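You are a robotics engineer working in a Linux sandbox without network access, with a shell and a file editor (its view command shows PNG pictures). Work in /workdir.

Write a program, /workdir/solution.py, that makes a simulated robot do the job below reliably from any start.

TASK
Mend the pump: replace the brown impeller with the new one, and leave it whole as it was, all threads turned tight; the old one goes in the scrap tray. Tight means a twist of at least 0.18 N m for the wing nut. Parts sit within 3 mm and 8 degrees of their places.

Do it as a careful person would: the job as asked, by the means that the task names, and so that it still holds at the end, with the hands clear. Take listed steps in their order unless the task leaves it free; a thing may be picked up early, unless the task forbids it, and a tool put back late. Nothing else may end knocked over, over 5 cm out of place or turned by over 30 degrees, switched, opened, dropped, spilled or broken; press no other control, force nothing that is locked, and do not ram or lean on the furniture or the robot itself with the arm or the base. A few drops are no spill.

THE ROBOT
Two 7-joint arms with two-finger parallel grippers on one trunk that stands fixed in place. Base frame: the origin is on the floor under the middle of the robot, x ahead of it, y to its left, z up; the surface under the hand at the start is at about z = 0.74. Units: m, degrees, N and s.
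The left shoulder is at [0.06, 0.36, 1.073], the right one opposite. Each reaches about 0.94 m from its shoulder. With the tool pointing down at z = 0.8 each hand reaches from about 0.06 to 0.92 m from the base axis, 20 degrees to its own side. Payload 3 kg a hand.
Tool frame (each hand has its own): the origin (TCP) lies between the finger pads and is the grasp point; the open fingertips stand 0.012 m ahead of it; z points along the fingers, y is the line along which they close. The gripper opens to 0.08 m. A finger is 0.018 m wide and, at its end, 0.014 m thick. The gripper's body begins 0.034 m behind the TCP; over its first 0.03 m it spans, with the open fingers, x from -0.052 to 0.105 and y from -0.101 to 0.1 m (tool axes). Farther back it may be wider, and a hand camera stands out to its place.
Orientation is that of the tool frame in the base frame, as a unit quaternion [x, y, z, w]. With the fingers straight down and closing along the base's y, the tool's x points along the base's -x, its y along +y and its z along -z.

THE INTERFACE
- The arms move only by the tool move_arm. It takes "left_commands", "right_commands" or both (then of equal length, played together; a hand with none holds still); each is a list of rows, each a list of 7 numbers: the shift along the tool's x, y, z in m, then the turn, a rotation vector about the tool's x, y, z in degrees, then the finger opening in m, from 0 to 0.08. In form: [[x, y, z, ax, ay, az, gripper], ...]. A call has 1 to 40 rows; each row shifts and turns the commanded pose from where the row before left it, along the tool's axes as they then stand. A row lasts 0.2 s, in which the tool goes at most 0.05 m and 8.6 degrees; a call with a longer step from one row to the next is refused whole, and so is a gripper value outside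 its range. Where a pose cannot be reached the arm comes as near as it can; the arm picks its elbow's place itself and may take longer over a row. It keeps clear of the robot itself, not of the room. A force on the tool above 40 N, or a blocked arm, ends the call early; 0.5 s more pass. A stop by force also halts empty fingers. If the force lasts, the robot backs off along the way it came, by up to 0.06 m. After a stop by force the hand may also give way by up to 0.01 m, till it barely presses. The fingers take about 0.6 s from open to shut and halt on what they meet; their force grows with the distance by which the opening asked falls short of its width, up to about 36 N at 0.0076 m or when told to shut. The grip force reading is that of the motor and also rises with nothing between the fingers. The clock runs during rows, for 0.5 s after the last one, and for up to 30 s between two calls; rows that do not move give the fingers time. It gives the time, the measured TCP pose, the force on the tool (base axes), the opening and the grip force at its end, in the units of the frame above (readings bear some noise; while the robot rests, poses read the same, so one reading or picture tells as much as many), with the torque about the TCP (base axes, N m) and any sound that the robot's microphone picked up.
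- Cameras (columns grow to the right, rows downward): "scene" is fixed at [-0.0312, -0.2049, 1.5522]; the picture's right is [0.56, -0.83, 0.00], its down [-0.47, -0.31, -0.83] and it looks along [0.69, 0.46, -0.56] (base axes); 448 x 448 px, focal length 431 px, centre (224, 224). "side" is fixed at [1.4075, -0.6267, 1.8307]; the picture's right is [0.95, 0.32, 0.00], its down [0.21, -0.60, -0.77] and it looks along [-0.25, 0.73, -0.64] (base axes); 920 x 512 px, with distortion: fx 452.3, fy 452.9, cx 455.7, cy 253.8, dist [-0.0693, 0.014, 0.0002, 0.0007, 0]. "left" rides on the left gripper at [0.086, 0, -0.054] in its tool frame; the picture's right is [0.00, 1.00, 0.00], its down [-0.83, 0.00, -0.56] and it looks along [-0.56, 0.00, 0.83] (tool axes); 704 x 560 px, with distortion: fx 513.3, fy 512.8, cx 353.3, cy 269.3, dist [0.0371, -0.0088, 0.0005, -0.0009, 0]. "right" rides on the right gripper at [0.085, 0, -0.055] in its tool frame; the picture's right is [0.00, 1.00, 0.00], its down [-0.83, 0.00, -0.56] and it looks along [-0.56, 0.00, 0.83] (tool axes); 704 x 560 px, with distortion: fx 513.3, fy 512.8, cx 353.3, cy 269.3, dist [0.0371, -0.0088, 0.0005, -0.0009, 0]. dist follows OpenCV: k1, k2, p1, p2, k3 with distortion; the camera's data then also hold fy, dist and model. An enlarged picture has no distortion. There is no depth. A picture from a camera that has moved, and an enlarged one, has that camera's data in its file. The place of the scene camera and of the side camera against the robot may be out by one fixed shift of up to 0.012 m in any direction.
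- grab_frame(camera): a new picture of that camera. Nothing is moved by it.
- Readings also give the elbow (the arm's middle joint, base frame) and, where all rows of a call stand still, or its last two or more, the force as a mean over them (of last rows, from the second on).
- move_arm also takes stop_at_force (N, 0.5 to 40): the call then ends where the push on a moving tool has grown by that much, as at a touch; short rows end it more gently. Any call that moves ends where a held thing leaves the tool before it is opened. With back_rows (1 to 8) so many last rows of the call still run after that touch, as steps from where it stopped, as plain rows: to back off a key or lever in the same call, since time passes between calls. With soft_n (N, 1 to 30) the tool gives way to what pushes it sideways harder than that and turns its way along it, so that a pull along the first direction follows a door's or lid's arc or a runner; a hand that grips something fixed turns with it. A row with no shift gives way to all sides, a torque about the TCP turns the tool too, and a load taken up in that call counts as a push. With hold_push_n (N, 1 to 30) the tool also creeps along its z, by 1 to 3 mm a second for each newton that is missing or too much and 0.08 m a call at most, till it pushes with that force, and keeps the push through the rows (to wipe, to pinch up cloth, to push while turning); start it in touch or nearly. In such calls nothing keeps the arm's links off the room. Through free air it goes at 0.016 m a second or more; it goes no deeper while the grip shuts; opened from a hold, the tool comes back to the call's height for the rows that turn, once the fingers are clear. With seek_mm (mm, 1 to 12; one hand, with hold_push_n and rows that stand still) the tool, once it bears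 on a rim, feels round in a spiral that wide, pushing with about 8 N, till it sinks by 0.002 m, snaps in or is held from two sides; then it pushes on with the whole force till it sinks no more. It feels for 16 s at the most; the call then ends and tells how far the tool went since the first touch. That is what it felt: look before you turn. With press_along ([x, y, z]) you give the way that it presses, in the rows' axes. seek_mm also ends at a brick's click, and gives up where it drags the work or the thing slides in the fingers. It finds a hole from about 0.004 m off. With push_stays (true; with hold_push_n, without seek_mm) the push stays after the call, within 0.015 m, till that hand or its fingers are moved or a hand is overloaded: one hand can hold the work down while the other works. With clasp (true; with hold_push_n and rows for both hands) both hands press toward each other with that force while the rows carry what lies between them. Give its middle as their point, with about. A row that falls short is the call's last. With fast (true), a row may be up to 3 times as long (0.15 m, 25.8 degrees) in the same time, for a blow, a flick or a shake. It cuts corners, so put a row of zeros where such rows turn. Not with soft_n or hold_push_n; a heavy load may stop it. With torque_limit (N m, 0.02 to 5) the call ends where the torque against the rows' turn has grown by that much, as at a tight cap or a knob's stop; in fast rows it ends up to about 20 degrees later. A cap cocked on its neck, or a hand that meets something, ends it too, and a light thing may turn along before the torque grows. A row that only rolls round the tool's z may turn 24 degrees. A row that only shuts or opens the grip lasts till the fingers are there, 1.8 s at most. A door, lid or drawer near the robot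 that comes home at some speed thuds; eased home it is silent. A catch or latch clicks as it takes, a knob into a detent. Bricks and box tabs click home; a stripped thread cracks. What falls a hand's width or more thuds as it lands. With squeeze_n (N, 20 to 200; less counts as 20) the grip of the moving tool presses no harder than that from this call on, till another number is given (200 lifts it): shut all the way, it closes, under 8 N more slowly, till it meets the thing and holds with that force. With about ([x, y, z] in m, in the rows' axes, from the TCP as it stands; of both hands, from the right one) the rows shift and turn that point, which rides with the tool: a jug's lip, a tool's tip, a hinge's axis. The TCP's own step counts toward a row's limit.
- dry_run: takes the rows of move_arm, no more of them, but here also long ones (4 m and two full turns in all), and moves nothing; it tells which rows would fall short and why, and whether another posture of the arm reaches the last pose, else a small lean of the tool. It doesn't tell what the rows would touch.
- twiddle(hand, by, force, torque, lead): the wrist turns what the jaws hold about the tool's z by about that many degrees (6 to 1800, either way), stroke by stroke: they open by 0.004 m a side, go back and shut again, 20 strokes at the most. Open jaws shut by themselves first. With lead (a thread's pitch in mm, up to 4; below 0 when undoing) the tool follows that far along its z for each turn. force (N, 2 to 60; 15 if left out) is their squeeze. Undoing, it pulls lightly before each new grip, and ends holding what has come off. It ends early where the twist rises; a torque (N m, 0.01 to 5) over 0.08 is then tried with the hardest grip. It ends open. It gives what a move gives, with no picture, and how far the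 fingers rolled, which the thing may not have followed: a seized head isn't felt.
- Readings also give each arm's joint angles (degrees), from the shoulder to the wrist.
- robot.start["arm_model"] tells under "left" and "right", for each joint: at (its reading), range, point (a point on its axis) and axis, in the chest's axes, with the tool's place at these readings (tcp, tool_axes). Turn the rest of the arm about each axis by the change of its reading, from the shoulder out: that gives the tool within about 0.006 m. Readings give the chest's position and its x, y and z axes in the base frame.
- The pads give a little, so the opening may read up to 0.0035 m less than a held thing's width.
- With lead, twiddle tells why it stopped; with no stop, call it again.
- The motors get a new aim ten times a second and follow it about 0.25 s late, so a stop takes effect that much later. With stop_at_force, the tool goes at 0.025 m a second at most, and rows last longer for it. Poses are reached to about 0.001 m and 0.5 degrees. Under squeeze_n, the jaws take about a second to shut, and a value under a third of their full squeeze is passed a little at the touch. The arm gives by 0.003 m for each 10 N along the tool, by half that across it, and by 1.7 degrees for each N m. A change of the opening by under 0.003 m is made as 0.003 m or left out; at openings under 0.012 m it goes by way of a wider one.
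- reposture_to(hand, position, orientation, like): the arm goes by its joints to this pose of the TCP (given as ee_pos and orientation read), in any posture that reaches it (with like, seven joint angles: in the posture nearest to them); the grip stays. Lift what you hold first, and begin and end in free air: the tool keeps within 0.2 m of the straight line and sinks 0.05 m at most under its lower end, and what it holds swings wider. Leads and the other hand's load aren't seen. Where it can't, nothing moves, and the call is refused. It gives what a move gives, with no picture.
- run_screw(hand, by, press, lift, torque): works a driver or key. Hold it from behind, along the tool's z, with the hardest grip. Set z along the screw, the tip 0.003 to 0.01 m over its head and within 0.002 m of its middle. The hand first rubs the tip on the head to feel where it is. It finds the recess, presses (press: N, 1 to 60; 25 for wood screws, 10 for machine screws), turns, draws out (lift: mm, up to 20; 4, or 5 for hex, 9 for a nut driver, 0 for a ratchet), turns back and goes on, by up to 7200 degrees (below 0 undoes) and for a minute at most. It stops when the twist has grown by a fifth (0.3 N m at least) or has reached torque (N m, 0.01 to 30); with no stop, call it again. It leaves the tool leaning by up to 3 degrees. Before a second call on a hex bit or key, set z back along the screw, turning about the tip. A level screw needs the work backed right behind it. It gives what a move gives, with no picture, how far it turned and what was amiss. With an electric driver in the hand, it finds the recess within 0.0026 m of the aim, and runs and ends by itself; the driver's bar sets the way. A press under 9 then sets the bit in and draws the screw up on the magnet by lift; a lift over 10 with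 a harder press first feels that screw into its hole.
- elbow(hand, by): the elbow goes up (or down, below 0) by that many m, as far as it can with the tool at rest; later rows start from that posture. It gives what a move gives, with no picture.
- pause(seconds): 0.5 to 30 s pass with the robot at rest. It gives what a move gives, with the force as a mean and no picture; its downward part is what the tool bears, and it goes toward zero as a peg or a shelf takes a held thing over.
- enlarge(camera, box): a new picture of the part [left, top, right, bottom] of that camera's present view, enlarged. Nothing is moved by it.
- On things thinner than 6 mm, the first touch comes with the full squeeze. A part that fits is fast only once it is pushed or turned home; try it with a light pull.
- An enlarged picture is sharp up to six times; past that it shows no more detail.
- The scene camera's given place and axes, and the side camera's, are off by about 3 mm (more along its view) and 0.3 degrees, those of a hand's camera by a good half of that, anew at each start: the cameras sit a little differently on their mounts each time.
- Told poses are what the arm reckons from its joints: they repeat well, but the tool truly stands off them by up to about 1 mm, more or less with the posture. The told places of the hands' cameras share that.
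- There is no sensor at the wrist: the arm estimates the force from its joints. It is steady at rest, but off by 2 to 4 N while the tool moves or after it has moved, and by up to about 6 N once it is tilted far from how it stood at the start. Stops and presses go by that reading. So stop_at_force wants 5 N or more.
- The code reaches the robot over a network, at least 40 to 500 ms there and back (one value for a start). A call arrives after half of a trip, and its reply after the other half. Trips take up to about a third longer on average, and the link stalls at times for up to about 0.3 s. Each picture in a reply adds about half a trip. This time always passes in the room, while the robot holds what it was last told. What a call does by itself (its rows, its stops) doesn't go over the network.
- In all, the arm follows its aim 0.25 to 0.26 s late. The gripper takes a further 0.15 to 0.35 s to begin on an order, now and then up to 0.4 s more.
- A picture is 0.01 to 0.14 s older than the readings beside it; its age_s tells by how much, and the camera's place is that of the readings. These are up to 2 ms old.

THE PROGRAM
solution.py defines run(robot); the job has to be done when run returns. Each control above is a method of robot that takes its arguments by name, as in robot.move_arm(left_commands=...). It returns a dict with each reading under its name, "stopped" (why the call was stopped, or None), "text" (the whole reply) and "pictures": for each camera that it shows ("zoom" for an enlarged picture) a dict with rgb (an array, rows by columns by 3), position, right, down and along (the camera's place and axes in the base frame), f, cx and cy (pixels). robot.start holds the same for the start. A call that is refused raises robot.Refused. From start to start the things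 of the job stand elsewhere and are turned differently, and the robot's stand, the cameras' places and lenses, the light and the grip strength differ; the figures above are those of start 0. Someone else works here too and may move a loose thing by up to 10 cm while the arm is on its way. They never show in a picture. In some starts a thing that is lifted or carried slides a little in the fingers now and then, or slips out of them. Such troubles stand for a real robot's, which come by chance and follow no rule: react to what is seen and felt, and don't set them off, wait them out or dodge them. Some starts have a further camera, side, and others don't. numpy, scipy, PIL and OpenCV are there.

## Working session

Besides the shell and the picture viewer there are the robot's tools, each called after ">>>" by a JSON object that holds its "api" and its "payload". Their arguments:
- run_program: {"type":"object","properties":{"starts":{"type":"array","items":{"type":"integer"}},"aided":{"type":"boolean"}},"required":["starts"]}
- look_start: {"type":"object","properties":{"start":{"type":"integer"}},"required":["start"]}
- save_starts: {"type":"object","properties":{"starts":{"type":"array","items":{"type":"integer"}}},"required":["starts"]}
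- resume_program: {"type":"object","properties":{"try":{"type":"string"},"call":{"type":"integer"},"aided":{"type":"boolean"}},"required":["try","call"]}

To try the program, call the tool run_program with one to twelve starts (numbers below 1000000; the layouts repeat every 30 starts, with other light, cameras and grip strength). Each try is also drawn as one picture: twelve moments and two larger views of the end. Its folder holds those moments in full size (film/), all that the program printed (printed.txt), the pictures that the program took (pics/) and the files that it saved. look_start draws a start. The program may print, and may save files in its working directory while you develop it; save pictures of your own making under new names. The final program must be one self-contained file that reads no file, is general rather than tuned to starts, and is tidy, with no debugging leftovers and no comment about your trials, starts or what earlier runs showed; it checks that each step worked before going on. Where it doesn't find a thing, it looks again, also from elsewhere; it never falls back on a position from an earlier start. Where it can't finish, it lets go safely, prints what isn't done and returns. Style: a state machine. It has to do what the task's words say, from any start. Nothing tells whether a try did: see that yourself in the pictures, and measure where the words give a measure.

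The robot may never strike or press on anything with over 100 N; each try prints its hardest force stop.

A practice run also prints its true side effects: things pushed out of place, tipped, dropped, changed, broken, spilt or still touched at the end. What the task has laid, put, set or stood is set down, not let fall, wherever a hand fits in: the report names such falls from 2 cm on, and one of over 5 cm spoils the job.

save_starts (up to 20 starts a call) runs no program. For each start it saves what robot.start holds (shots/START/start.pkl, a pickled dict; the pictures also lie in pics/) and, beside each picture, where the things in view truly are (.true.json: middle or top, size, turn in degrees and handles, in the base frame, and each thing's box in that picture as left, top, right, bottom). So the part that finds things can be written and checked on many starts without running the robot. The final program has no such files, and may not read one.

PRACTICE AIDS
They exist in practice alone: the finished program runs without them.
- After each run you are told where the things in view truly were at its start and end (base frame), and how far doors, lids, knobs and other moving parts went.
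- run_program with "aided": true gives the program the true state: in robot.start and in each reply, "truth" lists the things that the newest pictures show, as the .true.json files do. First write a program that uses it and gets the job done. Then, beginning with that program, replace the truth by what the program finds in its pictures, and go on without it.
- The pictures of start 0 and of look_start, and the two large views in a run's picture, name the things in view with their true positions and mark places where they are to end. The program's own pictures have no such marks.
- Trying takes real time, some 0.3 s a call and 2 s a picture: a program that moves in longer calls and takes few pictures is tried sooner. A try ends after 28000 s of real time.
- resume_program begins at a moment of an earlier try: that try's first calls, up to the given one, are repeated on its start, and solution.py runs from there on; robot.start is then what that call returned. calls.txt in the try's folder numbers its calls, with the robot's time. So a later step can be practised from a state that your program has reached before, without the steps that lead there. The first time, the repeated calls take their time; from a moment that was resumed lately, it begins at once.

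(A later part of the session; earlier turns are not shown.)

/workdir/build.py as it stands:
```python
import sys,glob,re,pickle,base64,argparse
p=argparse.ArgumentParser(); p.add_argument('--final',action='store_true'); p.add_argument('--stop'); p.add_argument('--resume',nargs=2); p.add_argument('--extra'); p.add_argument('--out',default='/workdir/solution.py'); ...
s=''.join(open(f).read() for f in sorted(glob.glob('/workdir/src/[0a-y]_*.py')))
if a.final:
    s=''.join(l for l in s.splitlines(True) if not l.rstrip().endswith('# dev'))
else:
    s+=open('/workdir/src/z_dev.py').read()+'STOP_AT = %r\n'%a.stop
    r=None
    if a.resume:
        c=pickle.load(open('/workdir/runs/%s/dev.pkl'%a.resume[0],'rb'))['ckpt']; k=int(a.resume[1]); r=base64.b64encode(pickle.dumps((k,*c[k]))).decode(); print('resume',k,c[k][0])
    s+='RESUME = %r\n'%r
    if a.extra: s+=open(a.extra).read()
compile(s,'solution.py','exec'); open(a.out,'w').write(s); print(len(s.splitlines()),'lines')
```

```bash
cd /workdir && sed -n 270,522p src/f_see.py
```

```text
    def hover(self, arm, part, goals=()):
        """Brings the open hand over the part, wherever that now is. Returns the grasp."""
        for _ in range(6):
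            grasp = self.grasp_for(arm, part, goals=goals)
            if grasp is None:
                raise Trouble(f'the {arm.side} hand cannot get at the {part.name}')
            grip = inverse(part.pose) @ grasp
            arm.opening = part.opening
            self.travel(arm, grasp @ pose((0, 0, 0.07)))
            view, before = self.look(arm), part.pose
            if part.place == 'pump':
                self.sight_pump(view)
                return part.pose @ grip
            if self.sight(view, part) and distance(part.pose, before) < 0.008 and (
                    np.linalg.norm(gap(part.pose, before)[3:]) < 0.2):
                arm.go(part.pose @ grip @ pose((0, 0, 0.028)))
                close = arm.look(part.middle, 1.4 * part.shape.radius) if part.is_small else self.look(arm)
                sigma = spread(5, 0.8, 0.7, 10) if lean(part.pose) < 4 else spread(5, 4, 8, 10)
                guess = self.refit([view, close], part, sigma)
                if guess and self.refit([close], part, sigma):
                    self.found(part, guess.pose)
                    return part.pose @ grip
        raise Trouble(f'the {part.name} does not keep still')

    def grasp(self, arm, part, goals=()):
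        """Shuts the fingers on the part where it is."""
        self.shut_on(arm, part, levelled(self.hover(arm, part, goals)))

    def shut_on(self, arm, part, grasp):
        above = grasp @ pose((0, 0, 0.016))
        arm.line(above, 0.02).rest(2).run()
        arm.settle(above)
        if arm.lower(0.016) > 0.003:
            raise Trouble(f'the fingers met something beside the {part.name}')
        arm.jaws(0).rest(2).run()
        note('grasp', part.name, arm.width, arm.force)  # dev
        if not part.fits_jaws(arm.width):
            raise Trouble(f'the fingers missed the {part.name}')
        part.grip = inverse(arm.pose) @ part.pose
        part.grip[1, 3] = 0

    def take(self, arm, part):
        arm.load, arm.least_width, part.place = part, 0.45 * min(arm.width, 0.015), 'hand'

    def pick(self, arm, part, goals=()):
        if not arm.calibrated:
            self.calibrate_camera(arm, part, part.shape)
        self.grasp(arm, part, goals)
        self.take(arm, part)
        arm.line(raised(arm.aim, 0.035), 0.012).rest(2).run()

    # -- setting down

    def places_for(self, part, wish):
        """Places on the bare board with room for the part, those with the least `wish(points)` first."""
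        need = part.shape.radius + (0.018 if part.is_small else 0.008)
        room = self.bench.room(part)[::2, ::2]
        cells = GRID[::2, ::2][room >= need]
        cost = wish(cells) - 1.5 * np.minimum(room[room >= need] - need, 0.02)
        cost += 2 * np.maximum(np.linalg.norm(cells[:, :2] - self.arm.shoulder[:2], axis=1) - 0.7, 0)
        return cells[np.argsort(cost)]

    def aside(self, part):
        """A wish for places near the pump that leave room to work on it and on the other parts."""
        bench = self.bench

        def too_near(cells, point, enough):
            return np.maximum(enough - np.linalg.norm(cells[:, :2] - point[:2], axis=1), 0)

        def wish(cells):
            cost = 0.5 * np.linalg.norm(cells[:, :2] - bench.motor.pose[:2, 3], axis=1)
            cost += 3 * too_near(cells, bench.motor.middle, 0.19)
            if part is bench.housing:
                return cost + sum(too_near(cells, other.middle, 0.17) for other in (bench.new, bench.tray)
                                  if other.place == 'bench')
            if bench.old.place == bench.housing.place == 'pump':
                for kept in self.places_for(bench.housing, self.aside(bench.housing))[:1]:
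                    cost += 6 * too_near(cells, kept, 0.11)
            return cost
        return wish

    def drop_pose(self, arm, part, point, obstacles, enough=0.012):
        """The pose in which this arm can stand the part on `point`, or None."""
        best, best_merit = None, -np.inf
        for roll in range(-120, 121, 30):
            frame = upright(*point, arm.middle_yaw(point) + roll + heading(part.grip))
            hand = frame @ inverse(part.grip)
            if arm.reaches(hand, 0.015):
                room = clearance(hand, part.opening, obstacles)
                merit = min(room, 0.03) - 0.00005 * abs(wrap(heading(hand) - heading(arm.aim)))
                if room >= enough and merit > best_merit:
                    best, best_merit = frame, merit
        return best

    def spare_place(self, arm, part, taker):
        """A pose on the bare board in which `arm` can stand the part and `taker` can pick it up."""
        obstacles = self.bench.obstacles(part)
        for enough in (0.012, 0.004):
            for point in self.places_for(part, self.aside(part)):
                if min(arm.spare_reach(pose(point)), taker.spare_reach(pose(point))) > 0.022:
                    frame = self.drop_pose(arm, part, point, obstacles, enough)
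                    if frame is not None and self.grasp_for(taker, part, frame) is not None:
                        return frame
        raise Trouble(f'there is no room for the {part.name}')

    def put_aside(self, arm, taker=None):
        """Stands the part on the bare board."""
        part = arm.load
        for _ in range(5):
            frame = self.spare_place(arm, part, taker or arm)
            self.travel(arm, raised(frame @ inverse(part.grip), 0.04))
            view = self.look(arm)
            if self.bench.room(part)[cell_of(frame[:3, 3])] > part.shape.radius:
                self.sight_load(arm, None if part.is_small else view)
                if self.set_down(arm, frame):
                    return
            self.bench.bare[np.linalg.norm(GRID - frame[:3, 3], axis=-1) < part.shape.radius] = False
        raise Trouble(f'the {part.name} could not be set down')

    def set_down(self, arm, frame):
        """Lowers the part into `frame` and lets go, unless it meets something on the way."""
        part = arm.load
        hand = frame @ inverse(part.grip)
        if lean(hand) > 4 and clearance(hand, part.opening, self.bench.obstacles(part, self.bench.tray)) < 0.003:
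            hand = upright(*hand[:3, 3], heading(hand))
        arm.go(raised(hand, 0.03))
        short = arm.touch_down(hand, 0.8 * MM)
        note('set down', part.name, 'short', round(short * 1000, 1), arm.force, where(frame))  # dev
        if short > 0.005:
            arm.line(raised(arm.aim, 0.04)).rest(1).run()
            return False
        self.let_go(arm, part.opening, frame)
        return True

    def let_go(self, arm, opening, frame):
        part, arm.load = arm.load, None
        self.found(part, frame)
        arm.jaws(opening).rest(1).line(raised(arm.aim, 0.045), 0.02).run()

    # -- parts that have fallen over or lie in a tight spot

    def righting(self, part, frame, obstacles):
        """Poses of the working hand in which it takes the lying part and stands it up, or None."""
        arm, way, ground = self.arm, bearing(frame[:3, 2]), part.shape.bottom(frame)
        on_edge = part.shape is NUT and abs(frame[2, 0]) > 0.5
        if lean(frame) < LYING or on_edge or abs(ground - BOARD_Z) > 0.003:
            return None
        point = np.r_[carry(frame, (0, 0, part.side_height))[:2], BOARD_Z]
        for yaw, first, second in RIGHTINGS:
            take, stand = (on_tiptoe(point, way + yaw, pitch) for pitch in (first, second))
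            stand = raised(stand, ground - part.shape.bottom(stand @ inverse(take) @ frame))
            if min(room_for(arm, hand, WIDE, obstacles) for hand in (take, stand)) > 0.003:
                return take, stand
        return None

    def pinch(self, arm, part, hand, opening, width):
        """Stands the fingertips on the ground round the part and takes it up, if it is as wide as expected."""
        arm.opening = opening
        self.travel(arm, hand @ pose((0, 0, 0.1)))
        above = raised(hand, 0.004) @ pose((0, 0, 0.004))
        if not arm.line(above, 0.01).rest(2).run(stop_at_force=GUARD_FORCE):
            raise Trouble(f'the hand met something beside the {part.name}')
        arm.settle(above)
        height = arm.touch_down(hand, 0.009, 0.002)
        note('pinch height', round(height * 1000, 1), arm.force, where(hand))  # dev
        if height > 0.006:
            raise Trouble(f'the fingers met something beside the {part.name}')
        arm.rise(-0.5 * MM).rest(1).jaws(0).rest(2).run()
        note('pinch', part.name, arm.width, 'of', width, arm.force); arm.look()  # dev
        if arm.width < max(width - 0.006, 0.002):
            arm.jaws(opening).rest(2).rise(0.05, 0.01).run()
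            return False
        part.grip = inverse(arm.pose) @ part.pose
        self.take(arm, part)
        arm.line(raised(arm.aim, 0.006), 0.003).rise(0.03, 0.01).rest(2).run()
        return True

    def release(self, arm, hand):
        """Lowers the pinched part to the board and lets go; a part that leans little drops onto its foot."""
        arm.go(raised(hand, 0.012))
        height = arm.touch_down(hand, 0.5 * MM, 0.002)
        frame = arm.pose @ arm.load.grip
        note('release height', round(height * 1000, 1), arm.force, arm.width, where(frame)); arm.look()  # dev
        self.let_go(arm, WIDE, frame if lean(frame) > LYING else upright(*frame[:2, 3], BOARD_Z, heading(frame)))

    def rough_grasps(self, part):
        """The arms, poses and widths with which a small part can be pinched where it rests, the best first."""
        points = carry(part.pose, part.shape.points[::2])
        ground = points[:, 2].min()
        obstacles = self.bench.obstacles(part)
        obstacles = obstacles[np.linalg.norm(obstacles - part.middle, axis=1) < 0.33]
        options = []
        for lift, yaw, pitch, ahead in product((0, 5.5 * MM), range(0, 360, 15), (0, 15, 30, 45, -15, -26),
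                                               np.arange(-9, 10, 3) * MM):
            foot = carry(upright(*part.middle[:2], ground + lift, yaw), (ahead, 0, 0))
            hand = on_tiptoe(foot, yaw, pitch)
            x, y, z = carry(inverse(hand), points).T
            between = (abs(x) < PAD - 1.5 * MM) & (z > 1.5 * MM - TIPS)
            if between.mean() < 0.3:
                continue
            ends = np.flatnonzero(between)[[y[between].argmin(), y[between].argmax()]]
            width, skew = np.ptp(y[ends]), np.hypot(np.ptp(x[ends]), np.ptp(z[ends]))
            wedge = np.ptp(y) - width
            hand = hand @ pose((0, (y.min() + y.max()) / 2, 0))
            in_the_way = obstacles[obstacles[:, 2] > ground + lift + 1.5 * MM]
            for arm in self.arms:
                room = room_for(arm, hand, np.ptp(y) + 0.007, in_the_way)
                if room > 0.002:
                    merit = min(room, 0.006) - 1.5 * wedge - 0.003 * skew / width - 0.00005 * abs(pitch)
                    options.append((merit - 0.002 * (arm is not self.arm), arm, hand, np.ptp(y) + 0.007))
        return [option[1:] for option in sorted(options, key=lambda option: -option[0])]

    def open_place(self, arm, part, grasp):
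        """The pose in which `arm` lays the pinched part where the working hand has room for it, or None."""
        obstacles = self.bench.obstacles(part)
        pivot = pose(-np.r_[part.middle[:2], part.shape.bottom(part.pose)])
        lying = resting(part.shape, 97, 90) if lean(part.pose) > LYING else np.eye(4)

        def handy(frame):
            return self.righting(part, frame, obstacles) or self.grasp_for(self.arm, part, frame) is not None

        for point in self.places_for(part, self.aside(part))[:300:3]:
            if min(arm.spare_reach(pose(point)), self.arm.spare_reach(pose(point))) > 0.03:
                for way in bearing(point - self.arm.shoulder) + np.array([90, -90, 60, -60, 120, -120]):
                    hand = upright(*point, way - bearing(part.pose[:3, 2])) @ pivot @ grasp
                    if room_for(arm, hand, WIDE, obstacles) > 0.005 and all(
                            handy(upright(*point, way + off) @ lying) for off in (0, -20, 20)):
                        return hand
        return None

    def tidy_up(self, part):
        """Stands a fallen small part up, or else moves it to where that and a grasp are possible."""
        guess = self.size_up(part, part.middle)
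        if guess is None:
            return self.search(part)
        self.found(part, guess.pose)
        if self.grasp_for(self.arm, part) is not None:
            return
        poses = self.righting(part, part.pose, self.bench.obstacles(part))
        if poses and all(self.arm.can_go(hand) for hand in poses):
            if self.pinch(self.arm, part, poses[0], WIDE, part.side_width):
                self.release(self.arm, poses[1])
            return
        for arm, grasp, opening in self.rough_grasps(part)[3 * self.setbacks::5][:12]:
            place = self.open_place(arm, part, grasp)
            if place is not None:
                self.travel(arm, upright(*grasp[:2, 3], self.safe_height(arm), heading(grasp)))
                if arm.can_go(grasp):
                    if self.pinch(arm, part, grasp, opening, 0):
                        self.travel(arm, raised(place, 0.03))
                        self.release(arm, place)
                    return
        raise Trouble(f'neither hand can get at the {part.name}')
```

```bash
cd /workdir && sed -n 1,340p src/g_job.py
```

```text
# ---------------------------------------------------------------- the steps of the job

SLOT = 0.011           # an opening that drops over the nut's wings
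SLOT_PLAY = 22         # degrees that the fingers turn before they take the wings along
SLOT_HEIGHT = 0.028    # the hand's height above the nut's foot for that
OVER_WINGS = 0.038     # the height at which the fingertips pass over the wings
ASTRIDE_STUD = 0.014   # the opening of the hand that holds the motor down
HOLD_LEAN, PULL_LEAN = 40, 30
HOLD_FORCE, PRESS_FORCE, MOTOR_WEIGHT = 26, 30, 11.5    # N
TIGHT = 0.18           # N m


class Fitter(Worker):
    """Takes the pump's parts off and puts them on."""

    def __init__(self, robot):
        super().__init__(robot)
        self.setbacks = 0

    # -- the pump as a whole

    def spare_at_studs(self, arm, frame=None):
        frame = self.bench.motor.pose if frame is None else frame
        return min(arm.spare_reach(frame @ pose(stud + (0, 0, NUT_SEAT + 0.025))) for stud in STUDS)

    def carry_pump(self, goal):
        """Carries the closed pump by the housing's neck, just clear of the board."""
        arm, bench = self.arm, self.bench
        self.grasp(arm, bench.housing, [raised(goal, HOUSING_SEAT)])
        start, held = bench.motor.pose, inverse(arm.pose) @ bench.motor.pose
        arm.rise(0.010, 0.002).rest(2).swing(start[:3, 3], wrap(heading(goal) - heading(start)), 2)
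        if arm.line(pose((*gap(goal, start)[:2], 0)) @ arm.aim, 0.004).rest(2).run():
            arm.rise(-0.010, 0.002).rest(2).run()
        placed = arm.pose @ held
        bench.put_motor(upright(*placed[:2, 3], BOARD_Z, heading(placed)))
        arm.jaws(bench.housing.opening).rest(1).line(raised(arm.aim, 0.07), 0.02).rest().run()
        self.sight_pump(self.look(arm))

    def carry_away_from(self, part):
        """Moves the closed pump off a small part that lies too near it, if there is room."""
        bench = self.bench
        obstacles = bench.obstacles(bench.motor, part, *bench.seated())
        for veer in (0, 35, -35, 70, -70):
            step = turn('z', bearing(bench.motor.middle - part.middle) + veer) @ (0.05, 0, 0)
            goal = pose(step) @ bench.motor.pose
            in_the_way = (abs(carry(inverse(goal), obstacles)[:, :2]) < (0.085, 0.07)).all(1).any()
            on_board = bench.board_outline(-0.06)[cell_of(goal[:3, 3])]
            if on_board and not in_the_way and self.spare_at_studs(self.arm, goal) > 0.015:
                return self.carry_pump(goal)

    def side_yaw(self, part, roll=0):
        """A yaw of the hand over the part's seat from which the camera sees the whole pump."""
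        seat = self.bench.seat(part)[:3, 3]
        middle = self.arm.middle_yaw(seat) + roll
        if part not in self.bench.nuts:
            return middle
        return middle + wrap(bearing(seat - self.bench.motor.pose[:3, 3]) + 90 - middle, 180)

    def sight_seated(self, part):
        """Measures a part on the pump, after a setback from another side. Returns its height over its seat."""
        arm, bench = self.arm, self.bench
        part.place = 'pump'
        arm.opening = SLOT if part.shape is NUT else part.opening
        yaw = self.side_yaw(part, (0, 55, -55)[self.setbacks % 3])
        self.travel(arm, upright(*bench.seat(part)[:3, 3], yaw) @ pose((0, 0, part.grip_height + 0.06)))
        view = self.look(arm)
        self.sight_pump(view)
        seat = bench.seat(part)
        if part.is_small:
            view = arm.look(carry(raised(seat, 0.003), part.shape.middle), 1.4 * part.shape.radius)
        if part.shape is NUT:
            poses = [frame for lift in (0, 3, 6) for frame in part.turned(raised(seat, lift * MM), 20)]
            sigma = spread(0.12, 4, 1.5, 15)
        else:
            poses, sigma = [raised(seat, lift * MM) for lift in (0, 4, 8, 12)], spread(0.3, 4, 2, 3)
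        others = bench.others(part, *[] if part.is_small else [bench.old, bench.new])
        guesses = [Guess(part.shape, frame, sigma) for frame in poses]
        for reaches, keep in (((3, 2), 4), ((2, 1, 0.6), 1)):
            for guess in guesses:
                fit([guess], [view], reaches, others)
            guesses = sorted(guesses, key=lambda guess: -guess.score)[:keep]
        guess = guesses[0]
        shown('seated ' + part.name, view, guess); note('  on seat', where(inverse(seat) @ guess.pose))  # dev
        if guess.score < (0.7 if part.shape is NUT else 0.55):
            part.place = 'lost'
            raise Trouble(f'the {part.name} is not seen on the pump')
        part.pose = upright(*seat[:2, 3], guess.pose[2, 3], heading(guess.pose))
        return self.lift_of(part)

    def lift_of(self, part):
        return part.pose[2, 3] - self.bench.seat(part)[2, 3]

    def find_again(self, part):
        """Looks for a lost part: on its seat if it was last there, else all about."""
        bench = self.bench
        if part not in (bench.motor, bench.tray) and np.linalg.norm(gap(part.pose, bench.seat(part))[:2]) < 0.012:
            with suppress(Trouble):
                self.sight_seated(part)
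                return
        self.search(part)

    # -- bringing parts to the pump

    def bring(self, part, goals=()):
        """Gets the part into the working hand, straight and fit for one of the goals."""
        arm = self.arm
        for _ in range(8):
            if part.place == 'lost':
                self.search(part)
            movers = [mover for mover in self.arms if self.grasp_for(mover, part) is not None]
            if self.grasp_for(arm, part, goals=goals) is not None:
                self.pick(arm, part, goals)
                if self.sight_load(arm) and lean(part.grip) < 3.5:
                    return
                self.put_aside(arm)
            elif movers:
                self.pick(movers[0], part)
                self.put_aside(movers[0], arm)
            elif part.is_small:
                self.tidy_up(part)
            else:
                self.search(part)
        raise Trouble(f'no good grip on the {part.name}')

    def sight_stud(self, view, nut):
        """Corrects the pump's place by a close picture of one stud."""
        bench = self.bench
        foot = raised(bench.seat(nut), -NUT_SEAT)
        stud = Guess(STUD, foot, spread(0.3, 0.1, 0.02, 0.02))
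        fit([stud], [view], (1, 0.6, 0.4), bench.others(bench.motor))
        shown('stud', view, stud)  # dev
        if stud.score > 0.5:
            bench.put_motor(pose(gap(stud.pose, foot)[:3]) @ bench.motor.pose)

    def slip_over(self, part, yaw, depth):
        """Lets the held part down its studs or shaft by `depth`, turned by `yaw` from its seat.

        Returns how far it fell short of that.
        """
        arm, bench = self.arm, self.bench

        def entry():
            seat = bench.seat(part)
            return upright(*seat[:2, 3], bench.motor.pose[2, 3] + STUD_TOP, heading(seat) + yaw)

        def sunk():
            return entry()[2, 3] - (arm.pose @ part.grip)[2, 3]

        for _ in range(4):
            self.travel(arm, levelled(raised(entry() @ inverse(part.grip), 0.05)))
            self.sight_pump(self.look(arm))
            arm.go(raised(entry() @ inverse(part.grip), 0.012))
            if part.shape is NUT:
                view = arm.look(carry(entry(), (0, 0, 0.008)), 0.022)
                seen = self.sight_load(arm, view)
                self.sight_stud(view, part)
            else:
                view = self.look(arm)
                seen = self.sight_load(arm, None if part.is_small else view)
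                self.sight_pump(view)
            if not seen or lean(part.grip) > 4:
                raise Trouble(f'the {part.name} has shifted in the fingers')
            above = raised(entry() @ inverse(part.grip), 1.5 * MM)
            arm.line(above, 0.006).rest(2).run()
            arm.settle(above)
            arm.lower(5 * MM, 0.0015)
            note('probe', part.name, 'sunk', round(sunk() * 1000, 1), arm.force)  # dev
            if sunk() < 2 * MM:
                arm.feel_in()
                note('seek', part.name, 'sunk', round(sunk() * 1000, 1), arm.force, (gap(arm.pose, above)[:2] * 1000).round(1), arm.reading['stopped'])  # dev
            if sunk() >= 2 * MM:
                arm.lower(max(depth - sunk(), 0) + 1.2 * MM, 0.002)
                note('down', part.name, 'short', round((depth - sunk()) * 1000, 1), arm.force)  # dev
                part.pose = raised(entry(), -sunk())
                return depth - sunk()
        raise Trouble(f'the {part.name} does not find its place')

    def leave_on_pump(self, part):
        arm = self.arm
        arm.load, part.place = None, 'pump'
        arm.jaws(part.opening).rest(1).line(raised(arm.aim, 0.05), 0.02).run()

    # -- impellers

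    def two_handed_poses(self):
        """Poses of the hands on the brown impeller and astride a stud, leaning away from each other."""
        (arm, helper), bench = self.arms, self.bench
        obstacles = bench.obstacles(bench.motor, bench.old)
        hub, apart = carry(bench.old.pose, (0, 0, 0.029)), bearing(helper.shoulder - arm.shoulder)
        options = []
        for stud, veer, skew in product(STUDS, range(-45, 46, 15), (0, -20, 20)):
            foot = carry(bench.motor.pose, stud + (0, 0, HOUSING_SEAT + 0.015))
            outward = bearing(foot - hub) + veer
            hold = upright(*foot, outward + 180) @ pitched(-HOLD_LEAN)
            grasp = upright(*hub, outward + skew) @ pitched(-PULL_LEAN)
            spare = min(arm.spare_reach(raised(grasp, 0.03)), helper.spare_reach(hold))
            if spare > 0.012 and arm.reaches(grasp) and helper.reaches(hold):
                room = min(clearance(hold, ASTRIDE_STUD, obstacles), clearance(grasp, 0.03, obstacles))
                awkward = abs(wrap(outward - apart)) + 0.7 * abs(veer) + abs(skew)
                if room > 0.005:
                    options.append((min(spare, 0.05) + min(room, 0.02) - 0.0004 * awkward, grasp, hold))
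        if not options:
            raise Trouble('the hands cannot both get at the motor')
        return max(options, key=lambda option: option[0])[1:]

    def pull_off(self, impeller):
        """Pulls the impeller off its shaft while the other hand holds the motor down."""
        arm, helper = self.arms
        self.sight_seated(impeller)
        grasp, hold = self.two_handed_poses()
        self.travel(arm, grasp @ pose((0, 0, 0.05)))
        self.shut_on(arm, impeller, grasp)
        helper.opening = ASTRIDE_STUD
        helper.travel(hold @ pose((0, 0, 0.09)), BOARD_Z + 0.15)
        helper.go(hold @ pose((0, 0, 0.02)))
        if helper.lower(0.017) > 0.003 or not helper.bear_down(HOLD_FORCE):
            raise Trouble('the second hand cannot hold the motor down')
        start, idle = arm.pose, arm.force[2]
        free = arm.line(raised(start, 0.03), 0.0015).rest().run()
        note('pulled', (gap(arm.pose, start)[:3] * 1000).round(1), arm.force, idle, arm.width)  # dev
        helper.line(raised(helper.aim, 0.02), 0.004).rest(2).run()
        helper.aim = helper.pose
        helper.rise(0.08).run()
        if not free or idle - arm.force[2] > 0.75 * MOTOR_WEIGHT or not impeller.fits_jaws(arm.width):
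            arm.line(raised(start, 0.008), 0.003).rest(1).run(stop_at_force=2 * MOTOR_WEIGHT)
            raise Trouble(f'the {impeller.name} did not come off')
        self.take(arm, impeller)
        arm.line(raised(arm.aim, 0.02)).run()

    def press_home(self, impeller):
        """Presses on the hub with the shut fingertips, till the impeller sinks no more."""
        arm = self.arm
        hub = carry(impeller.pose, (0, 0, 25 * MM + TIPS))
        above = upright(*hub, heading(arm.aim)) @ pose((0, 0, 0.004))
        arm.opening = 0.0
        arm.go(above)
        arm.settle(above)
        arm.lower(self.lift_of(impeller) + 0.024, 0.0015, PRESS_FORCE + 2 * self.setbacks)
        note('pressed', round((arm.pose[2, 3] - hub[2]) * 1000, 1), round(self.lift_of(impeller) * 1000, 1), arm.force)  # dev
        arm.line(raised(above, 0.01), 0.008).run()

    def tray_pose(self, arm):
        """Where this arm can stand the brown impeller in the tray, or None."""
        old, tray = self.bench.old, self.bench.tray
        obstacles = self.bench.obstacles(old, tray)
        inward = np.r_[unit(arm.shoulder[:2] - tray.pose[:2, 3]), 0]
        for offset in (0, 0.01, 0.02):
            point = carry(tray.pose, (0, 0, TRAY_FLOOR)) + offset * inward
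            frame = self.drop_pose(arm, old, point, obstacles, 0.008)
            if frame is not None:
                return frame
        return None

    def lay_in_tray(self, arm):
        """Sets the held impeller into the tray, or where the other arm can take it on."""
        old, tray = self.bench.old, self.bench.tray
        if arm.spare_reach(pose(tray.middle)) > -0.03:
            self.sight(self.look_down_on(arm, tray.middle, 0.18), tray)
        self.sight_load(arm)
        frame = self.tray_pose(arm)
        if frame is None:
            return self.put_aside(arm, self.other(arm))
        self.travel(arm, raised(frame @ inverse(old.grip), 0.05))
        share = colour_share(self.look(arm), Guess(TRAY, tray.pose, None), tray.colour, self.bench.others(tray))
        note('tray share', round(share, 2))  # dev
        if share > 0.5:
            self.set_down(arm, frame)

    def scrap(self):
        """Sees to it that the brown impeller lies in the tray."""
        old, tray = self.bench.old, self.bench.tray
        for _ in range(10):
            holder = next((arm for arm in self.arms if arm.load is old), None)
            if holder:
                self.lay_in_tray(holder)
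            elif old.place == 'lost':
                self.search(old)
            elif old.place == 'tray':
                view = self.look_down_on(self.nearer_arm(tray.middle), tray.middle, 0.16)
                if self.sight(view, tray) and self.sight(view, old) and old.place == 'tray':
                    return
            elif able := [arm for arm in self.arms if self.grasp_for(arm, old) is not None]:
                self.pick(max(able, key=lambda arm: min(arm.spare_reach(pose(tray.middle)), 0.03)), old)
            else:
                self.tidy_up(old)
        raise Trouble('the brown impeller is not in the tray')

    # -- wing nuts

    def in_line_with(self, nut, way):
        """The hand's pose on the wings that leaves most room for turning `way` (+1 undoes), and that room."""
        middle = self.arm.middle_yaw(nut.pose[:3, 3])
        roll = wrap(heading(nut.pose) - middle + 55 * way, 180) - 55 * way
        return upright(*nut.pose[:3, 3], middle + roll), 90 * way - roll

    def straddle(self, nut, way, height):
        """Drops the open fingers over the wings, `height` above the nut's foot. Returns the room for turning."""
        arm = self.arm
        for _ in range(4):
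            hand, _ = self.in_line_with(nut, way)
            arm.line(raised(arm.aim, max(0.0, hand[2, 3] + OVER_WINGS - arm.aim[2, 3])))
            arm.roll(arm.roll_of(hand) - arm.roll_of(arm.aim)).line(raised(hand, OVER_WINGS))
            arm.go(arm.aim)
            view = self.look(arm)
            self.sight_pump(view)
            guess = Guess(NUT, nut.pose, spread(0.15, 0.5, 0.5, 12))
            fit([guess], [view], (2.5, 1.5, 0.8), self.bench.others(nut))
            note('wings s%.2f n%d off' % (guess.score, guess.support), (gap(nut.pose, hand)[:2] * 1000).round(1), 'yaw %.1f dz %.2f lift %.1f' % (wrap(heading(guess.pose) - heading(nut.pose)), (guess.pose[2, 3] - nut.pose[2, 3]) * 1000, self.lift_of(nut) * 1000), 'err', (gap(arm.pose, arm.aim)[:3] * 1000).round(1))  # dev
            if guess.score < 0.65 and guess.support > 40 * guess.score:
                self.sight_seated(nut)
                continue
            if guess.support > 30:
                nut.pose = upright(*nut.pose[:2, 3], guess.pose[2, 3], heading(guess.pose))
            aimed, (hand, stroke) = hand, self.in_line_with(nut, way)
            if distance(hand, aimed) < 0.003 and abs(wrap(heading(hand) - heading(aimed))) < 20:
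                if height < SLOT_HEIGHT:
                    arm.settle(raised(hand, OVER_WINGS))
                else:
                    arm.line(raised(hand, OVER_WINGS))
                if arm.lower(OVER_WINGS - height, 0.005) < 0.003:
                    return stroke
                arm.rise(0.01)
                self.sight_seated(nut)
        raise Trouble(f'the fingers do not drop over the wings of {nut.name}')

    def turned_by(self, nut, degrees):
        """Follows the nut along its thread."""
        lift = self.lift_of(nut)
        rise = np.clip(lift + THREAD_PITCH * degrees / 360, 0, THREAD_LENGTH) - lift
        nut.pose = nut.pose @ upright(0, 0, rise, degrees)

    def grip_wings(self, nut, way):
        """Shuts the fingers on the wings. Returns the degrees of the stroke that they can make."""
        arm = self.arm
        stroke = self.straddle(nut, way, nut.grip_height)
        arm.jaws(0).rest(1).run()
        if not nut.fits_jaws(arm.width):
            raise Trouble(f'the fingers missed the wings of {nut.name}')
```

```bash
cd /workdir && sed -n 340,664p src/g_job.py; cat src/z_dev.py
```

```text
            raise Trouble(f'the fingers missed the wings of {nut.name}')
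        return stroke

    def spin(self, nut, way):
        """Gives the easy-running nut about half a turn, with the fingers a little open."""
        stroke = self.straddle(nut, way, SLOT_HEIGHT)
        self.turned_by(nut, stroke)
        if not self.arm.roll(stroke + way * SLOT_PLAY).run(torque_limit=0.45):
            note('spin stopped')  # dev
            self.arm.roll(-way * SLOT_PLAY).rise(OVER_WINGS - SLOT_HEIGHT)
            self.sight_seated(nut)

    def unscrew(self, nut):
        """Runs the nut off its thread and lifts it from the stud."""
        arm = self.arm
        if self.sight_seated(nut) < THREAD_PITCH:
            self.grip_wings(nut, 1)
            self.turned_by(nut, 30)
            arm.swing(nut.pose[:3, 3], 30, pace=5).rest(1).jaws(SLOT).rest(1).run()
        for _ in range(24):
            at_the_end = self.lift_of(nut) > THREAD_LENGTH - 0.35 * MM
            self.spin(nut, 1)
            if at_the_end:
                self.grip_wings(nut, 0)
                nut.grip = inverse(arm.pose) @ nut.pose
                if self.comes_off(nut):
                    return
                arm.jaws(SLOT).rest(1).run()
        raise Trouble(f'{nut.name} does not come off')

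    def comes_off(self, nut):
        """Lifts the gripped nut off its thread if a light pull shows it free."""
        arm = self.arm
        start, rest = arm.aim, arm.pose
        for height in (0.003, 0.007):
            arm.line(raised(start, height), 0.002).rest(2).run()
            note('nut pull', round((arm.pose[2, 3] - rest[2, 3]) * 1000, 1), arm.force)  # dev
            if arm.pose[2, 3] - rest[2, 3] < height - 1.4 * MM or not nut.fits_jaws(arm.width):
                arm.line(start, 0.002).rest(1).run(stop_at_force=GUARD_FORCE)
                return False
        self.take(arm, nut)
        return True

    def start_nut(self, nut):
        """Sets the nut on its stud and gives it its first turn."""
        arm = self.arm
        self.bring(nut)
        yaw = self.side_yaw(nut, 55) + heading(nut.grip) - heading(self.bench.seat(nut))
        if self.slip_over(nut, yaw, STUD_TOP - NUT_SEAT - THREAD_LENGTH) > 2 * MM:
            raise Trouble(f'{nut.name} does not go down to its thread')
        arm.load, nut.place = None, 'pump'
        stroke = -140 - arm.roll_of(arm.aim)
        self.turned_by(nut, stroke)
        arm.swing(carry(arm.aim, nut.grip[:3, 3] * (1, 0, 1)), stroke).rest(1).run(torque_limit=0.35)
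        note('nut started', round(stroke), round(((arm.pose @ nut.grip)[2, 3] - self.bench.seat(nut)[2, 3]) * 1000, 1), arm.force, arm.torque)  # dev
        arm.jaws(SLOT).rest(1).run()

    def screw_down(self, nut):
        """Presses and turns the nut till it is seen to run on its thread, then spins it to near its seat."""
        arm = self.arm
        for _ in range(7):
            if self.sight_seated(nut) < THREAD_LENGTH - 0.7 * MM:
                break
            stroke = self.grip_wings(nut, -1)
            self.turned_by(nut, stroke)
            arm.rise(-1.2 * MM).roll(stroke, 15).rest(1).run(torque_limit=0.35)
            arm.jaws(SLOT).rest(1).run()
        else:
            raise Trouble(f'{nut.name} does not take its thread')
        for _ in range(16):
            if self.lift_of(nut) < 1.4 * THREAD_PITCH:
                return
            self.spin(nut, -1)
        raise Trouble(f'{nut.name} does not run down its thread')

    def measure_twist(self):
        """Turns the gripped nut a little on and lets go. Returns by how much that eases the wrist's torque."""
        arm, readings = self.arm, []
        for degrees, opening in ((-3, 0), (-1.5, 0), (0, SLOT), (0, SLOT)):
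            arm.roll(degrees).jaws(opening).rest().run()
            readings.append(arm.torque)
        note('twist', readings)  # dev
        return np.mean(readings[:2]) - np.mean(readings[2:])

    def tighten(self, nut):
        """Turns the nut till its twist twice measures well over tight, or is enough to turn the whole pump."""
        arm, motor, twists = self.arm, self.bench.motor, [0.0]
        for _ in range(16):
            yaw = heading(motor.pose)
            stroke = self.grip_wings(nut, -1)
            if wrap(heading(motor.pose) - yaw) < -3:
                note('pump turned', round(wrap(heading(motor.pose) - yaw), 1))  # dev
                arm.jaws(SLOT).rest(1).run()
                return
            before = arm.roll_of(arm.pose)
            arm.roll(stroke if twists[-1] < 0.8 * TIGHT else -2, pace=6).rest(1).run(torque_limit=0.2)
            twists.append(self.measure_twist())
            self.turned_by(nut, arm.roll_of(arm.pose) - before)
            note('stroke', round(arm.roll_of(arm.pose) - before), 'twist %.2f' % twists[-1], 'yaw %.1f' % heading(inverse(motor.pose) @ nut.pose))  # dev
            if min(twists[-2:]) > 1.5 * TIGHT:
                return
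        raise Trouble(f'{nut.name} does not get tight')


# ---------------------------------------------------------------- the state machine

AIMS = {
    'survey': 'find the pump, the new impeller and the scrap tray',
    'calibrate': 'measure the pump',
    'draw_pump_near': 'bring the pump within reach',
    'take_off_nuts': 'take off the wing nuts',
    'take_off_housing': 'take off the housing',
    'pull_old_impeller': 'pull off the brown impeller',
    'scrap_old_impeller': 'lay the brown impeller in the scrap tray',
    'fit_new_impeller': 'set the new impeller on the shaft',
    'press_new_impeller': 'press the new impeller home',
    'fit_housing': 'put the housing back',
    'put_on_nuts': 'put the wing nuts back and turn them tight',
    'put_pump_back': 'put the pump back in its place',
    'inspect': 'check the finished pump',
}
MOST_SETBACKS, MOST_STATES = 5, 90


class Repair(Fitter):
    """Each state is a method that checks its own work and returns the name of the next state."""

    def __init__(self, robot):
        super().__init__(robot)
        self.errors = (Trouble, robot.Refused)
        self.tight = set(self.bench.nuts)
        self.task = 'survey'

    def work(self, state='survey'):
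        for _ in range(MOST_STATES):
            if state == 'done' or self.setbacks > MOST_SETBACKS:
                break
            entered(self, state)  # dev
            self.task = state if state in AIMS else self.task
            try:
                finished, state = state, getattr(self, state)()
                self.setbacks = self.setbacks if finished == 'recover' else 0
            except self.errors as trouble:
                print(f'{state}: {trouble}')
                self.setbacks, state = self.setbacks + 1, 'recover'
        self.stand_clear()
        if state == 'done':
            print('The pump is mended.')
        else:
            tasks = list(AIMS)
            print('Not done: ' + '; '.join(AIMS[task] for task in tasks[tasks.index(self.task):]) + '.')

    def back_off(self, arm):
        """Opens an empty hand and lifts the hand clear of the work."""
        arm.queue, arm.aim = [], arm.pose
        if arm.aim[2, 3] < self.safe_height(arm):
            if not arm.load:
                arm.jaws(min(max(arm.opening, arm.width + 0.008), 0.08)).rest(2)
            arm.line(raised(arm.aim, self.safe_height(arm) - arm.aim[2, 3]), 0.015).rest(2).run()
            arm.aim = arm.pose

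    def stand_clear(self):
        """Sets down what the hands still hold and parks them."""
        for arm in self.arms:
            with suppress(*self.errors):
                self.back_off(arm)
                if arm.load:
                    self.put_aside(arm)
            with suppress(*self.errors):
                if arm.load:
                    arm.touch_down(raised(arm.aim, TABLE_Z - arm.aim[2, 3]), 0)
                    self.let_go(arm, arm.load.opening, arm.pose @ arm.load.grip)
        for arm in self.arms:
            with suppress(*self.errors):
                self.park(arm)

    # -- states

    def recover(self):
        """Empties and lifts the hands and looks for what was lost, before the task is tried again."""
        for arm in reversed(self.arms):
            self.back_off(arm)
        for arm in self.arms:
            if arm.load:
                self.put_aside(arm)
        for part in self.bench.parts:
            if part.place == 'lost' and part.pose is not None:
                with suppress(Trouble):
                    self.find_again(part)
        return self.task

    def survey(self):
        bench, best = self.bench, {}
        wanted = (bench.motor, bench.tray, bench.new)
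        for count, (_, view) in enumerate(self.search_views(None)):
            for part in wanted:
                guess = self.spot(view, part)
                if guess and guess.support > best.get(part, 0):
                    best[part] = guess.support
                    self.found(part, guess.pose)
            if count >= 1 and len(best) == len(wanted):
                self.arm = max(self.arms, key=self.spare_at_studs)
                return 'calibrate'
        raise Trouble('not found: ' + ', '.join(part.name for part in wanted if part not in best))

    def calibrate(self):
        self.calibrate_camera(self.arm, self.bench.motor, PUMP)
        self.home = self.bench.motor.pose
        return 'draw_pump_near'

    def draw_pump_near(self):
        arm, motor = self.arm, self.bench.motor
        if self.spare_at_studs(arm) < 0.02:
            inward = np.r_[unit(arm.shoulder[:2] - motor.pose[:2, 3]), 0]
            self.carry_pump(pose(inward * (0.028 - self.spare_at_studs(arm))) @ motor.pose)
            if self.spare_at_studs(arm) < 0.015:
                raise Trouble('the pump is still too far away')
        return 'take_off_nuts'

    def take_off_nuts(self):
        if self.tight and self.spare_at_studs(self.arm) < 0.01:
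            return 'draw_pump_near'
        for nut in self.bench.nuts:
            if nut.place == 'pump' or nut in self.tight:
                self.unscrew(nut)
                self.tight.discard(nut)
                self.arm.rise(0.012, 0.004).run()
                self.put_aside(self.arm)
                return 'take_off_nuts'
        return 'take_off_housing'

    def take_off_housing(self):
        arm, housing = self.arm, self.bench.housing
        if housing.place == 'pump':
            self.grasp(arm, housing)
            start, idle = arm.pose, arm.force[2]
            self.take(arm, housing)
            free = arm.rise(0.036, 0.004).rest(2).run(stop_at_force=GUARD_FORCE)
            if not free or idle - arm.force[2] > 0.75 * MOTOR_WEIGHT:
                arm.line(start, 0.004).rest(1).run()
                self.leave_on_pump(housing)
                raise Trouble('the housing sticks')
            self.put_aside(arm)
        return 'pull_old_impeller'

    def pull_old_impeller(self):
        if self.bench.old.place == 'pump':
            self.pull_off(self.bench.old)
        return 'scrap_old_impeller'

    def scrap_old_impeller(self):
        if self.bench.old.place == 'pump':
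            return 'pull_old_impeller'
        self.scrap()
        return 'fit_new_impeller'

    def fit_new_impeller(self):
        arm, new = self.arm, self.bench.new
        if new.place != 'pump':
            seats = {yaw: self.bench.seat(new) @ upright(0, 0, 0, yaw) for yaw in (0, 90, 180, 270)}
            self.bring(new, list(seats.values()))
            yaw = min(seats, key=lambda yaw: abs(arm.roll_of(seats[yaw] @ inverse(new.grip)) + arm.middle_roll))
            if self.slip_over(new, yaw, 0.009) > 0.005:
                raise Trouble('the new impeller does not go onto the shaft')
            self.leave_on_pump(new)
        return 'press_new_impeller'

    def press_new_impeller(self):
        new = self.bench.new
        if new.place != 'pump':
            return 'fit_new_impeller'
        self.sight_seated(new)
        self.press_home(new)
        if self.sight_seated(new) > 1.5 * MM:
            raise Trouble('the new impeller is not home')
        return 'fit_housing'

    def fit_housing(self):
        housing = self.bench.housing
        if housing.place != 'pump':
            self.bring(housing, [self.bench.seat(housing)])
            if self.slip_over(housing, 0, STUD_TOP - HOUSING_SEAT) > 2.5 * MM:
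                raise Trouble('the housing does not go down the studs')
            self.leave_on_pump(housing)
        if self.sight_seated(housing) > 2 * MM:
            housing.place = 'bench'
            raise Trouble('the housing does not sit on its seal')
        return 'put_on_nuts'

    def put_on_nuts(self):
        loose = [nut for nut in self.bench.nuts if nut not in self.tight]
        if not loose:
            return 'put_pump_back'
        awkward = [nut for nut in loose if nut.place == 'bench' and self.grasp_for(self.arm, nut) is None]
        nut = min(loose, key=lambda nut: (nut.place == 'lost', nut in awkward))
        if nut in awkward and self.tight and self.setbacks % 2:
            self.carry_away_from(nut)
        if nut.place != 'pump':
            self.start_nut(nut)
        self.screw_down(nut)
        self.tighten(nut)
        if self.sight_seated(nut) > THREAD_PITCH:
            raise Trouble(f'{nut.name} is not down on the housing')
        self.tight.add(nut)
        return 'put_on_nuts'

    def put_pump_back(self):
        def astray():
            away = gap(self.bench.motor.pose, self.home)
            return np.linalg.norm(away[:2]) > 0.012 or abs(away[5]) > np.radians(7)

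        if astray():
            self.carry_pump(self.home)
            if astray():
                raise Trouble('the pump is not back in its place')
        return 'inspect'

    def inspect(self):
        self.scrap()
        self.sight_pump(self.look_down_on(self.arm, self.bench.motor.middle, 0.16))
        return 'done'


def run(robot):
    Repair(robot).work()


# ---- development only
import pickle, base64, sys, time, json
DEV = dict(robot=None, calls=0, n=0, log=None, time=0, truth=[])
def note(*a):
    line = '%5.0f #%d ' % (DEV['time'], DEV['calls']) + ' '.join(str(x) for x in a)
    if DEV['log']: DEV['log'].write(line + '\n'); DEV['log'].flush()
    else: print(line)
def where(f): return '(%.1f %.1f %.1f) y%.1f t%.1f' % (*(f[:3, 3] * 1000), heading(f), lean(f))
def shown(tag, view, guess):
    note(tag, *(['none'] if guess is None else [where(guess.pose), 's%.2f o%.2f n%d' % (guess.score, guess.overlap, guess.support)]), 'v%d' % DEV['n'])
    if guess is not None and DEV['log']:
        p = view.edges_of(guess.shape, guess.pose)[0]
        DEV.setdefault('fits', []).append((DEV['n'], tag, view.project(carry(guess.pose, p)).astype(np.float32)))
class Proxy:
    def __init__(s, robot): s.__dict__['r'] = robot
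    def __getattr__(s, k):
        v = getattr(s.r, k)
        if k in ('start', 'Refused') or not callable(v): return v
        def call(**kw):
            r = v(**kw); DEV['calls'] += 1; DEV['time'] = r.get('time', DEV['time'])
            if r.get('truth'): DEV['truth'] = r['truth']
            for l in r['text'].split('\n'):
                if any(w in l for w in ('sound', 'thud', 'click', 'crack', 'heard')): note('SOUND', l[:150])
            return r
        return call
_look = Arm.look
def look_dev(self, at=None, radius=0.0):
    v = _look(self, at, radius); DEV['n'] += 1
    if DEV['log']:
        DEV.setdefault('views', {})[DEV['n']] = dict(call=DEV['calls'], side=self.side, told=v.told, camera=v.camera, hand=v.hand, focal=v.focal, centre=v.centre, dist=v.dist, width=self.width, tint=v.tint, truth=DEV['truth'], zoom=at is not None)
    return v
Arm.look = look_dev
SHAPES = dict(MOTOR=MOTOR, HOUSING=HOUSING, NUT=NUT, IMPELLER=IMPELLER, TRAY=TRAY)
def plain(job):
    P = job.bench.parts; ix = lambda p: None if p is None else P.index(p)
    return dict(parts=[(p.pose, p.place, p.grip) for p in P], bare=np.packbits(job.bench.bare), board=np.packbits(job.bench.board), main=job.arm.side, home=job.home, task=job.task, tight=[ix(p) for p in job.tight],
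                arms={a.side: dict(reading={k: v for k, v in a.reading.items() if k not in ('pictures', 'truth', 'arm_model')}, mount=a.mount, correction=a.correction, calibrated=a.calibrated, tint=a.tint, aim=a.aim, opening=a.opening, load=ix(a.load), least_width=a.least_width, shoulder=a.shoulder, middle_roll=a.middle_roll, lens={**a.lens, 'rgb': None}) for a in (job.left, job.right)})
def restore(robot, d):
    job = Repair.__new__(Repair); job.bench = Bench(); P = job.bench.parts
    for p, v in zip(P, d['parts']): p.pose, p.place, p.grip = v
    for k in ('bare', 'board'): setattr(job.bench, k, np.unpackbits(d[k])[:job.bench.bare.size].reshape(job.bench.bare.shape) > 0)
    for side, v in d['arms'].items():
        a = Arm.__new__(Arm); a.__dict__.update(v, robot=robot, side=side, queue=[], load=None if v['load'] is None else P[v['load']]); a.lens['rgb'] = np.zeros((560, 704, 3), np.uint8); setattr(job, side, a)
    job.arm = getattr(job, d['main']); job.home = d['home']; job.tight = {P[i] for i in d['tight']}; job.setbacks = 0; job.task = d['task']; job.errors = (Trouble, robot.Refused)
    return job
def dump():
    if DEV['log']: pickle.dump({k: DEV.get(k) for k in ('views', 'fits', 'ckpt')}, open('dev.pkl', 'wb'))
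class Enough(BaseException): pass
def entered(job, state):
    note('=====', state)
    DEV.setdefault('ckpt', {})[DEV['calls']] = (state, plain(job)); dump()
    if state == STOP_AT: raise Enough()
def run(robot):
    DEV['log'] = open('log.txt', 'w'); px = Proxy(robot)
    import builtins
    globals()['print'] = lambda *a: (builtins.print(*a), note('PRINT', *a))
    try:
        if RESUME:
            DEV['calls'], state, d = pickle.loads(base64.b64decode(RESUME)); job = restore(px, d)
            EXTRA(job, state)
        else: EXTRA(Repair(px), 'survey')
    except Enough: pass
    finally: dump()
def EXTRA(job, state): job.work(state)
```

```bash
cd /workdir && nproc && free -g | head -2 && python3 build.py
```

```text
2
               total        used        free      shared  buff/cache   available
Mem:               3           0           3           0           0           3
2277 lines
```

>>> {"api": "run_program", "payload": {"starts": [0,4,15], "aided": true}}

```text
start 0: the program ran to its end; ended at 486 s after 283 calls; force stops 0; side effects: none; picture: runs/027_start0/film.png
truly, at the start (base frame, m): drain pump motor middle [0.566, 0.159, 0.784], turned -121.0 degrees; impeller middle [0.572, 0.008, 0.762], turned 160.0 degrees; pump housing middle [0.566, 0.159, 0.832], turned -121.0 degrees; wing nut middle [0.609, 0.133, 0.817], turned -121.0 degrees; wing nut middle [0.562, 0.215, 0.817], turned -121.0 degrees; wing nut middle [0.515, 0.137, 0.817], turned -121.0 degrees; scrap tray top [0.612, -0.132, 0.754], turned -91.0 degrees; scrap tray middle [0.612, -0.132, 0.761], turned -91.0 degrees; green parts board middle [0.575, 0.159, 0.745], turned -91.0 degrees; drain pump leaflet middle [0.878, 0.205, 0.873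], turned -90.0 degrees
truly, at the end (base frame, m): drain pump motor middle [0.566, 0.16, 0.784], turned -121.0 degrees; impeller middle [0.572, 0.008, 0.762], turned 160.0 degrees; pump housing middle [0.566, 0.16, 0.832], turned -121.0 degrees; wing nut middle [0.48, -0.01, 0.76], turned 34.0 degrees; wing nut middle [0.65, -0.01, 0.76], turned 43.0 degrees; wing nut middle [0.521, 0.35, 0.76], turned 44.0 degrees; brown impeller middle [0.563, 0.162, 0.816], turned -121.0 degrees; scrap tray top [0.612, -0.132, 0.754], turned -91.0 degrees
take_off_housing: there is no room for the housing
recover: there is no room for the housing
recover: there is no room for the housing
recover: there is no room for the housing
recover: there is no room for the housing
recover: there is no room for the housing
Not done: take off the housing; pull off the brown impeller; lay the brown impeller in the scrap tray; set the new impeller on the shaft; press the new impeller home; put the housing back; put the wing nuts back and turn them tight; put the pump back in its place; check the finished pump.

start 4: the program ran to its end; ended at 1556 s after 915 calls; force stops 0; side effects: none; picture: runs/027_start4/film.png
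truly, at the start (base frame, m): drain pump motor middle [0.528, 0.314, 0.784], turned -69.0 degrees; impeller middle [0.429, 0.065, 0.757], turned 49.0 degrees; pump housing middle [0.528, 0.314, 0.832], turned -69.0 degrees; wing nut middle [0.575, 0.332, 0.817], turned -69.0 degrees; wing nut middle [0.481, 0.346, 0.817], turned -69.0 degrees; wing nut middle [0.514, 0.26, 0.817], turned -69.0 degrees; scrap tray top [0.563, -0.032, 0.754], turned 1.0 degrees; scrap tray middle [0.563, -0.032, 0.761], turned 1.0 degrees; green parts board middle [0.588, 0.221, 0.745], turned -88.0 degrees
truly, at the end (base frame, m): drain pump motor middle [0.522, 0.318, 0.784], turned -70.0 degrees; impeller middle [0.519, 0.316, 0.816], turned 110.0 degrees; pump housing middle [0.521, 0.317, 0.832], turned -70.0 degrees; wing nut middle [0.569, 0.335, 0.817], turned -94.0 degrees; wing nut middle [0.476, 0.349, 0.817], turned 28.0 degrees; wing nut middle [0.507, 0.263, 0.817], turned 141.0 degrees; brown impeller middle [0.563, -0.033, 0.766], turned -51.0 degrees; scrap tray top [0.563, -0.032, 0.754], turned 1.0 degrees
The pump is mended.

start 15: the program ran to its end; ended at 1890 s after 910 calls; force stops 0; side effects: none; picture: runs/027_start15/film.png
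truly, at the start (base frame, m): drain pump motor middle [0.751, -0.089, 0.784], turned -94.0 degrees; impeller middle [0.533, -0.093, 0.759], turned 0.0 degrees; pump housing middle [0.75, -0.089, 0.832], turned -94.0 degrees; wing nut middle [0.8, -0.093, 0.817], turned -94.0 degrees; wing nut middle [0.721, -0.041, 0.817], turned -94.0 degrees; wing nut middle [0.715, -0.133, 0.817], turned -94.0 degrees; scrap tray top [0.735, -0.254, 0.754], turned -90.0 degrees; green parts board middle [0.697, 0.037, 0.745], turned -90.0 degrees; scrap tray middle [0.735, -0.254, 0.761], turned -90.0 degrees; drain pump leaflet middle [0.972, 0.022, 0.873], turned -89.0 degrees
truly, at the end (base frame, m): drain pump motor middle [0.751, -0.089, 0.784], turned -94.0 degrees; impeller middle [0.748, -0.088, 0.817], turned -4.0 degrees; pump housing middle [0.751, -0.089, 0.832], turned -94.0 degrees; wing nut middle [0.801, -0.093, 0.817], turned 63.0 degrees; wing nut middle [0.722, -0.041, 0.817], turned 5.0 degrees; wing nut middle [0.716, -0.132, 0.817], turned 115.0 degrees; brown impeller middle [0.736, -0.253, 0.766], turned -81.0 degrees; scrap tray top [0.735, -0.253, 0.754], turned -90.0 degrees
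fit_new_impeller: the new impeller does not go onto the shaft
The pump is mended.
```

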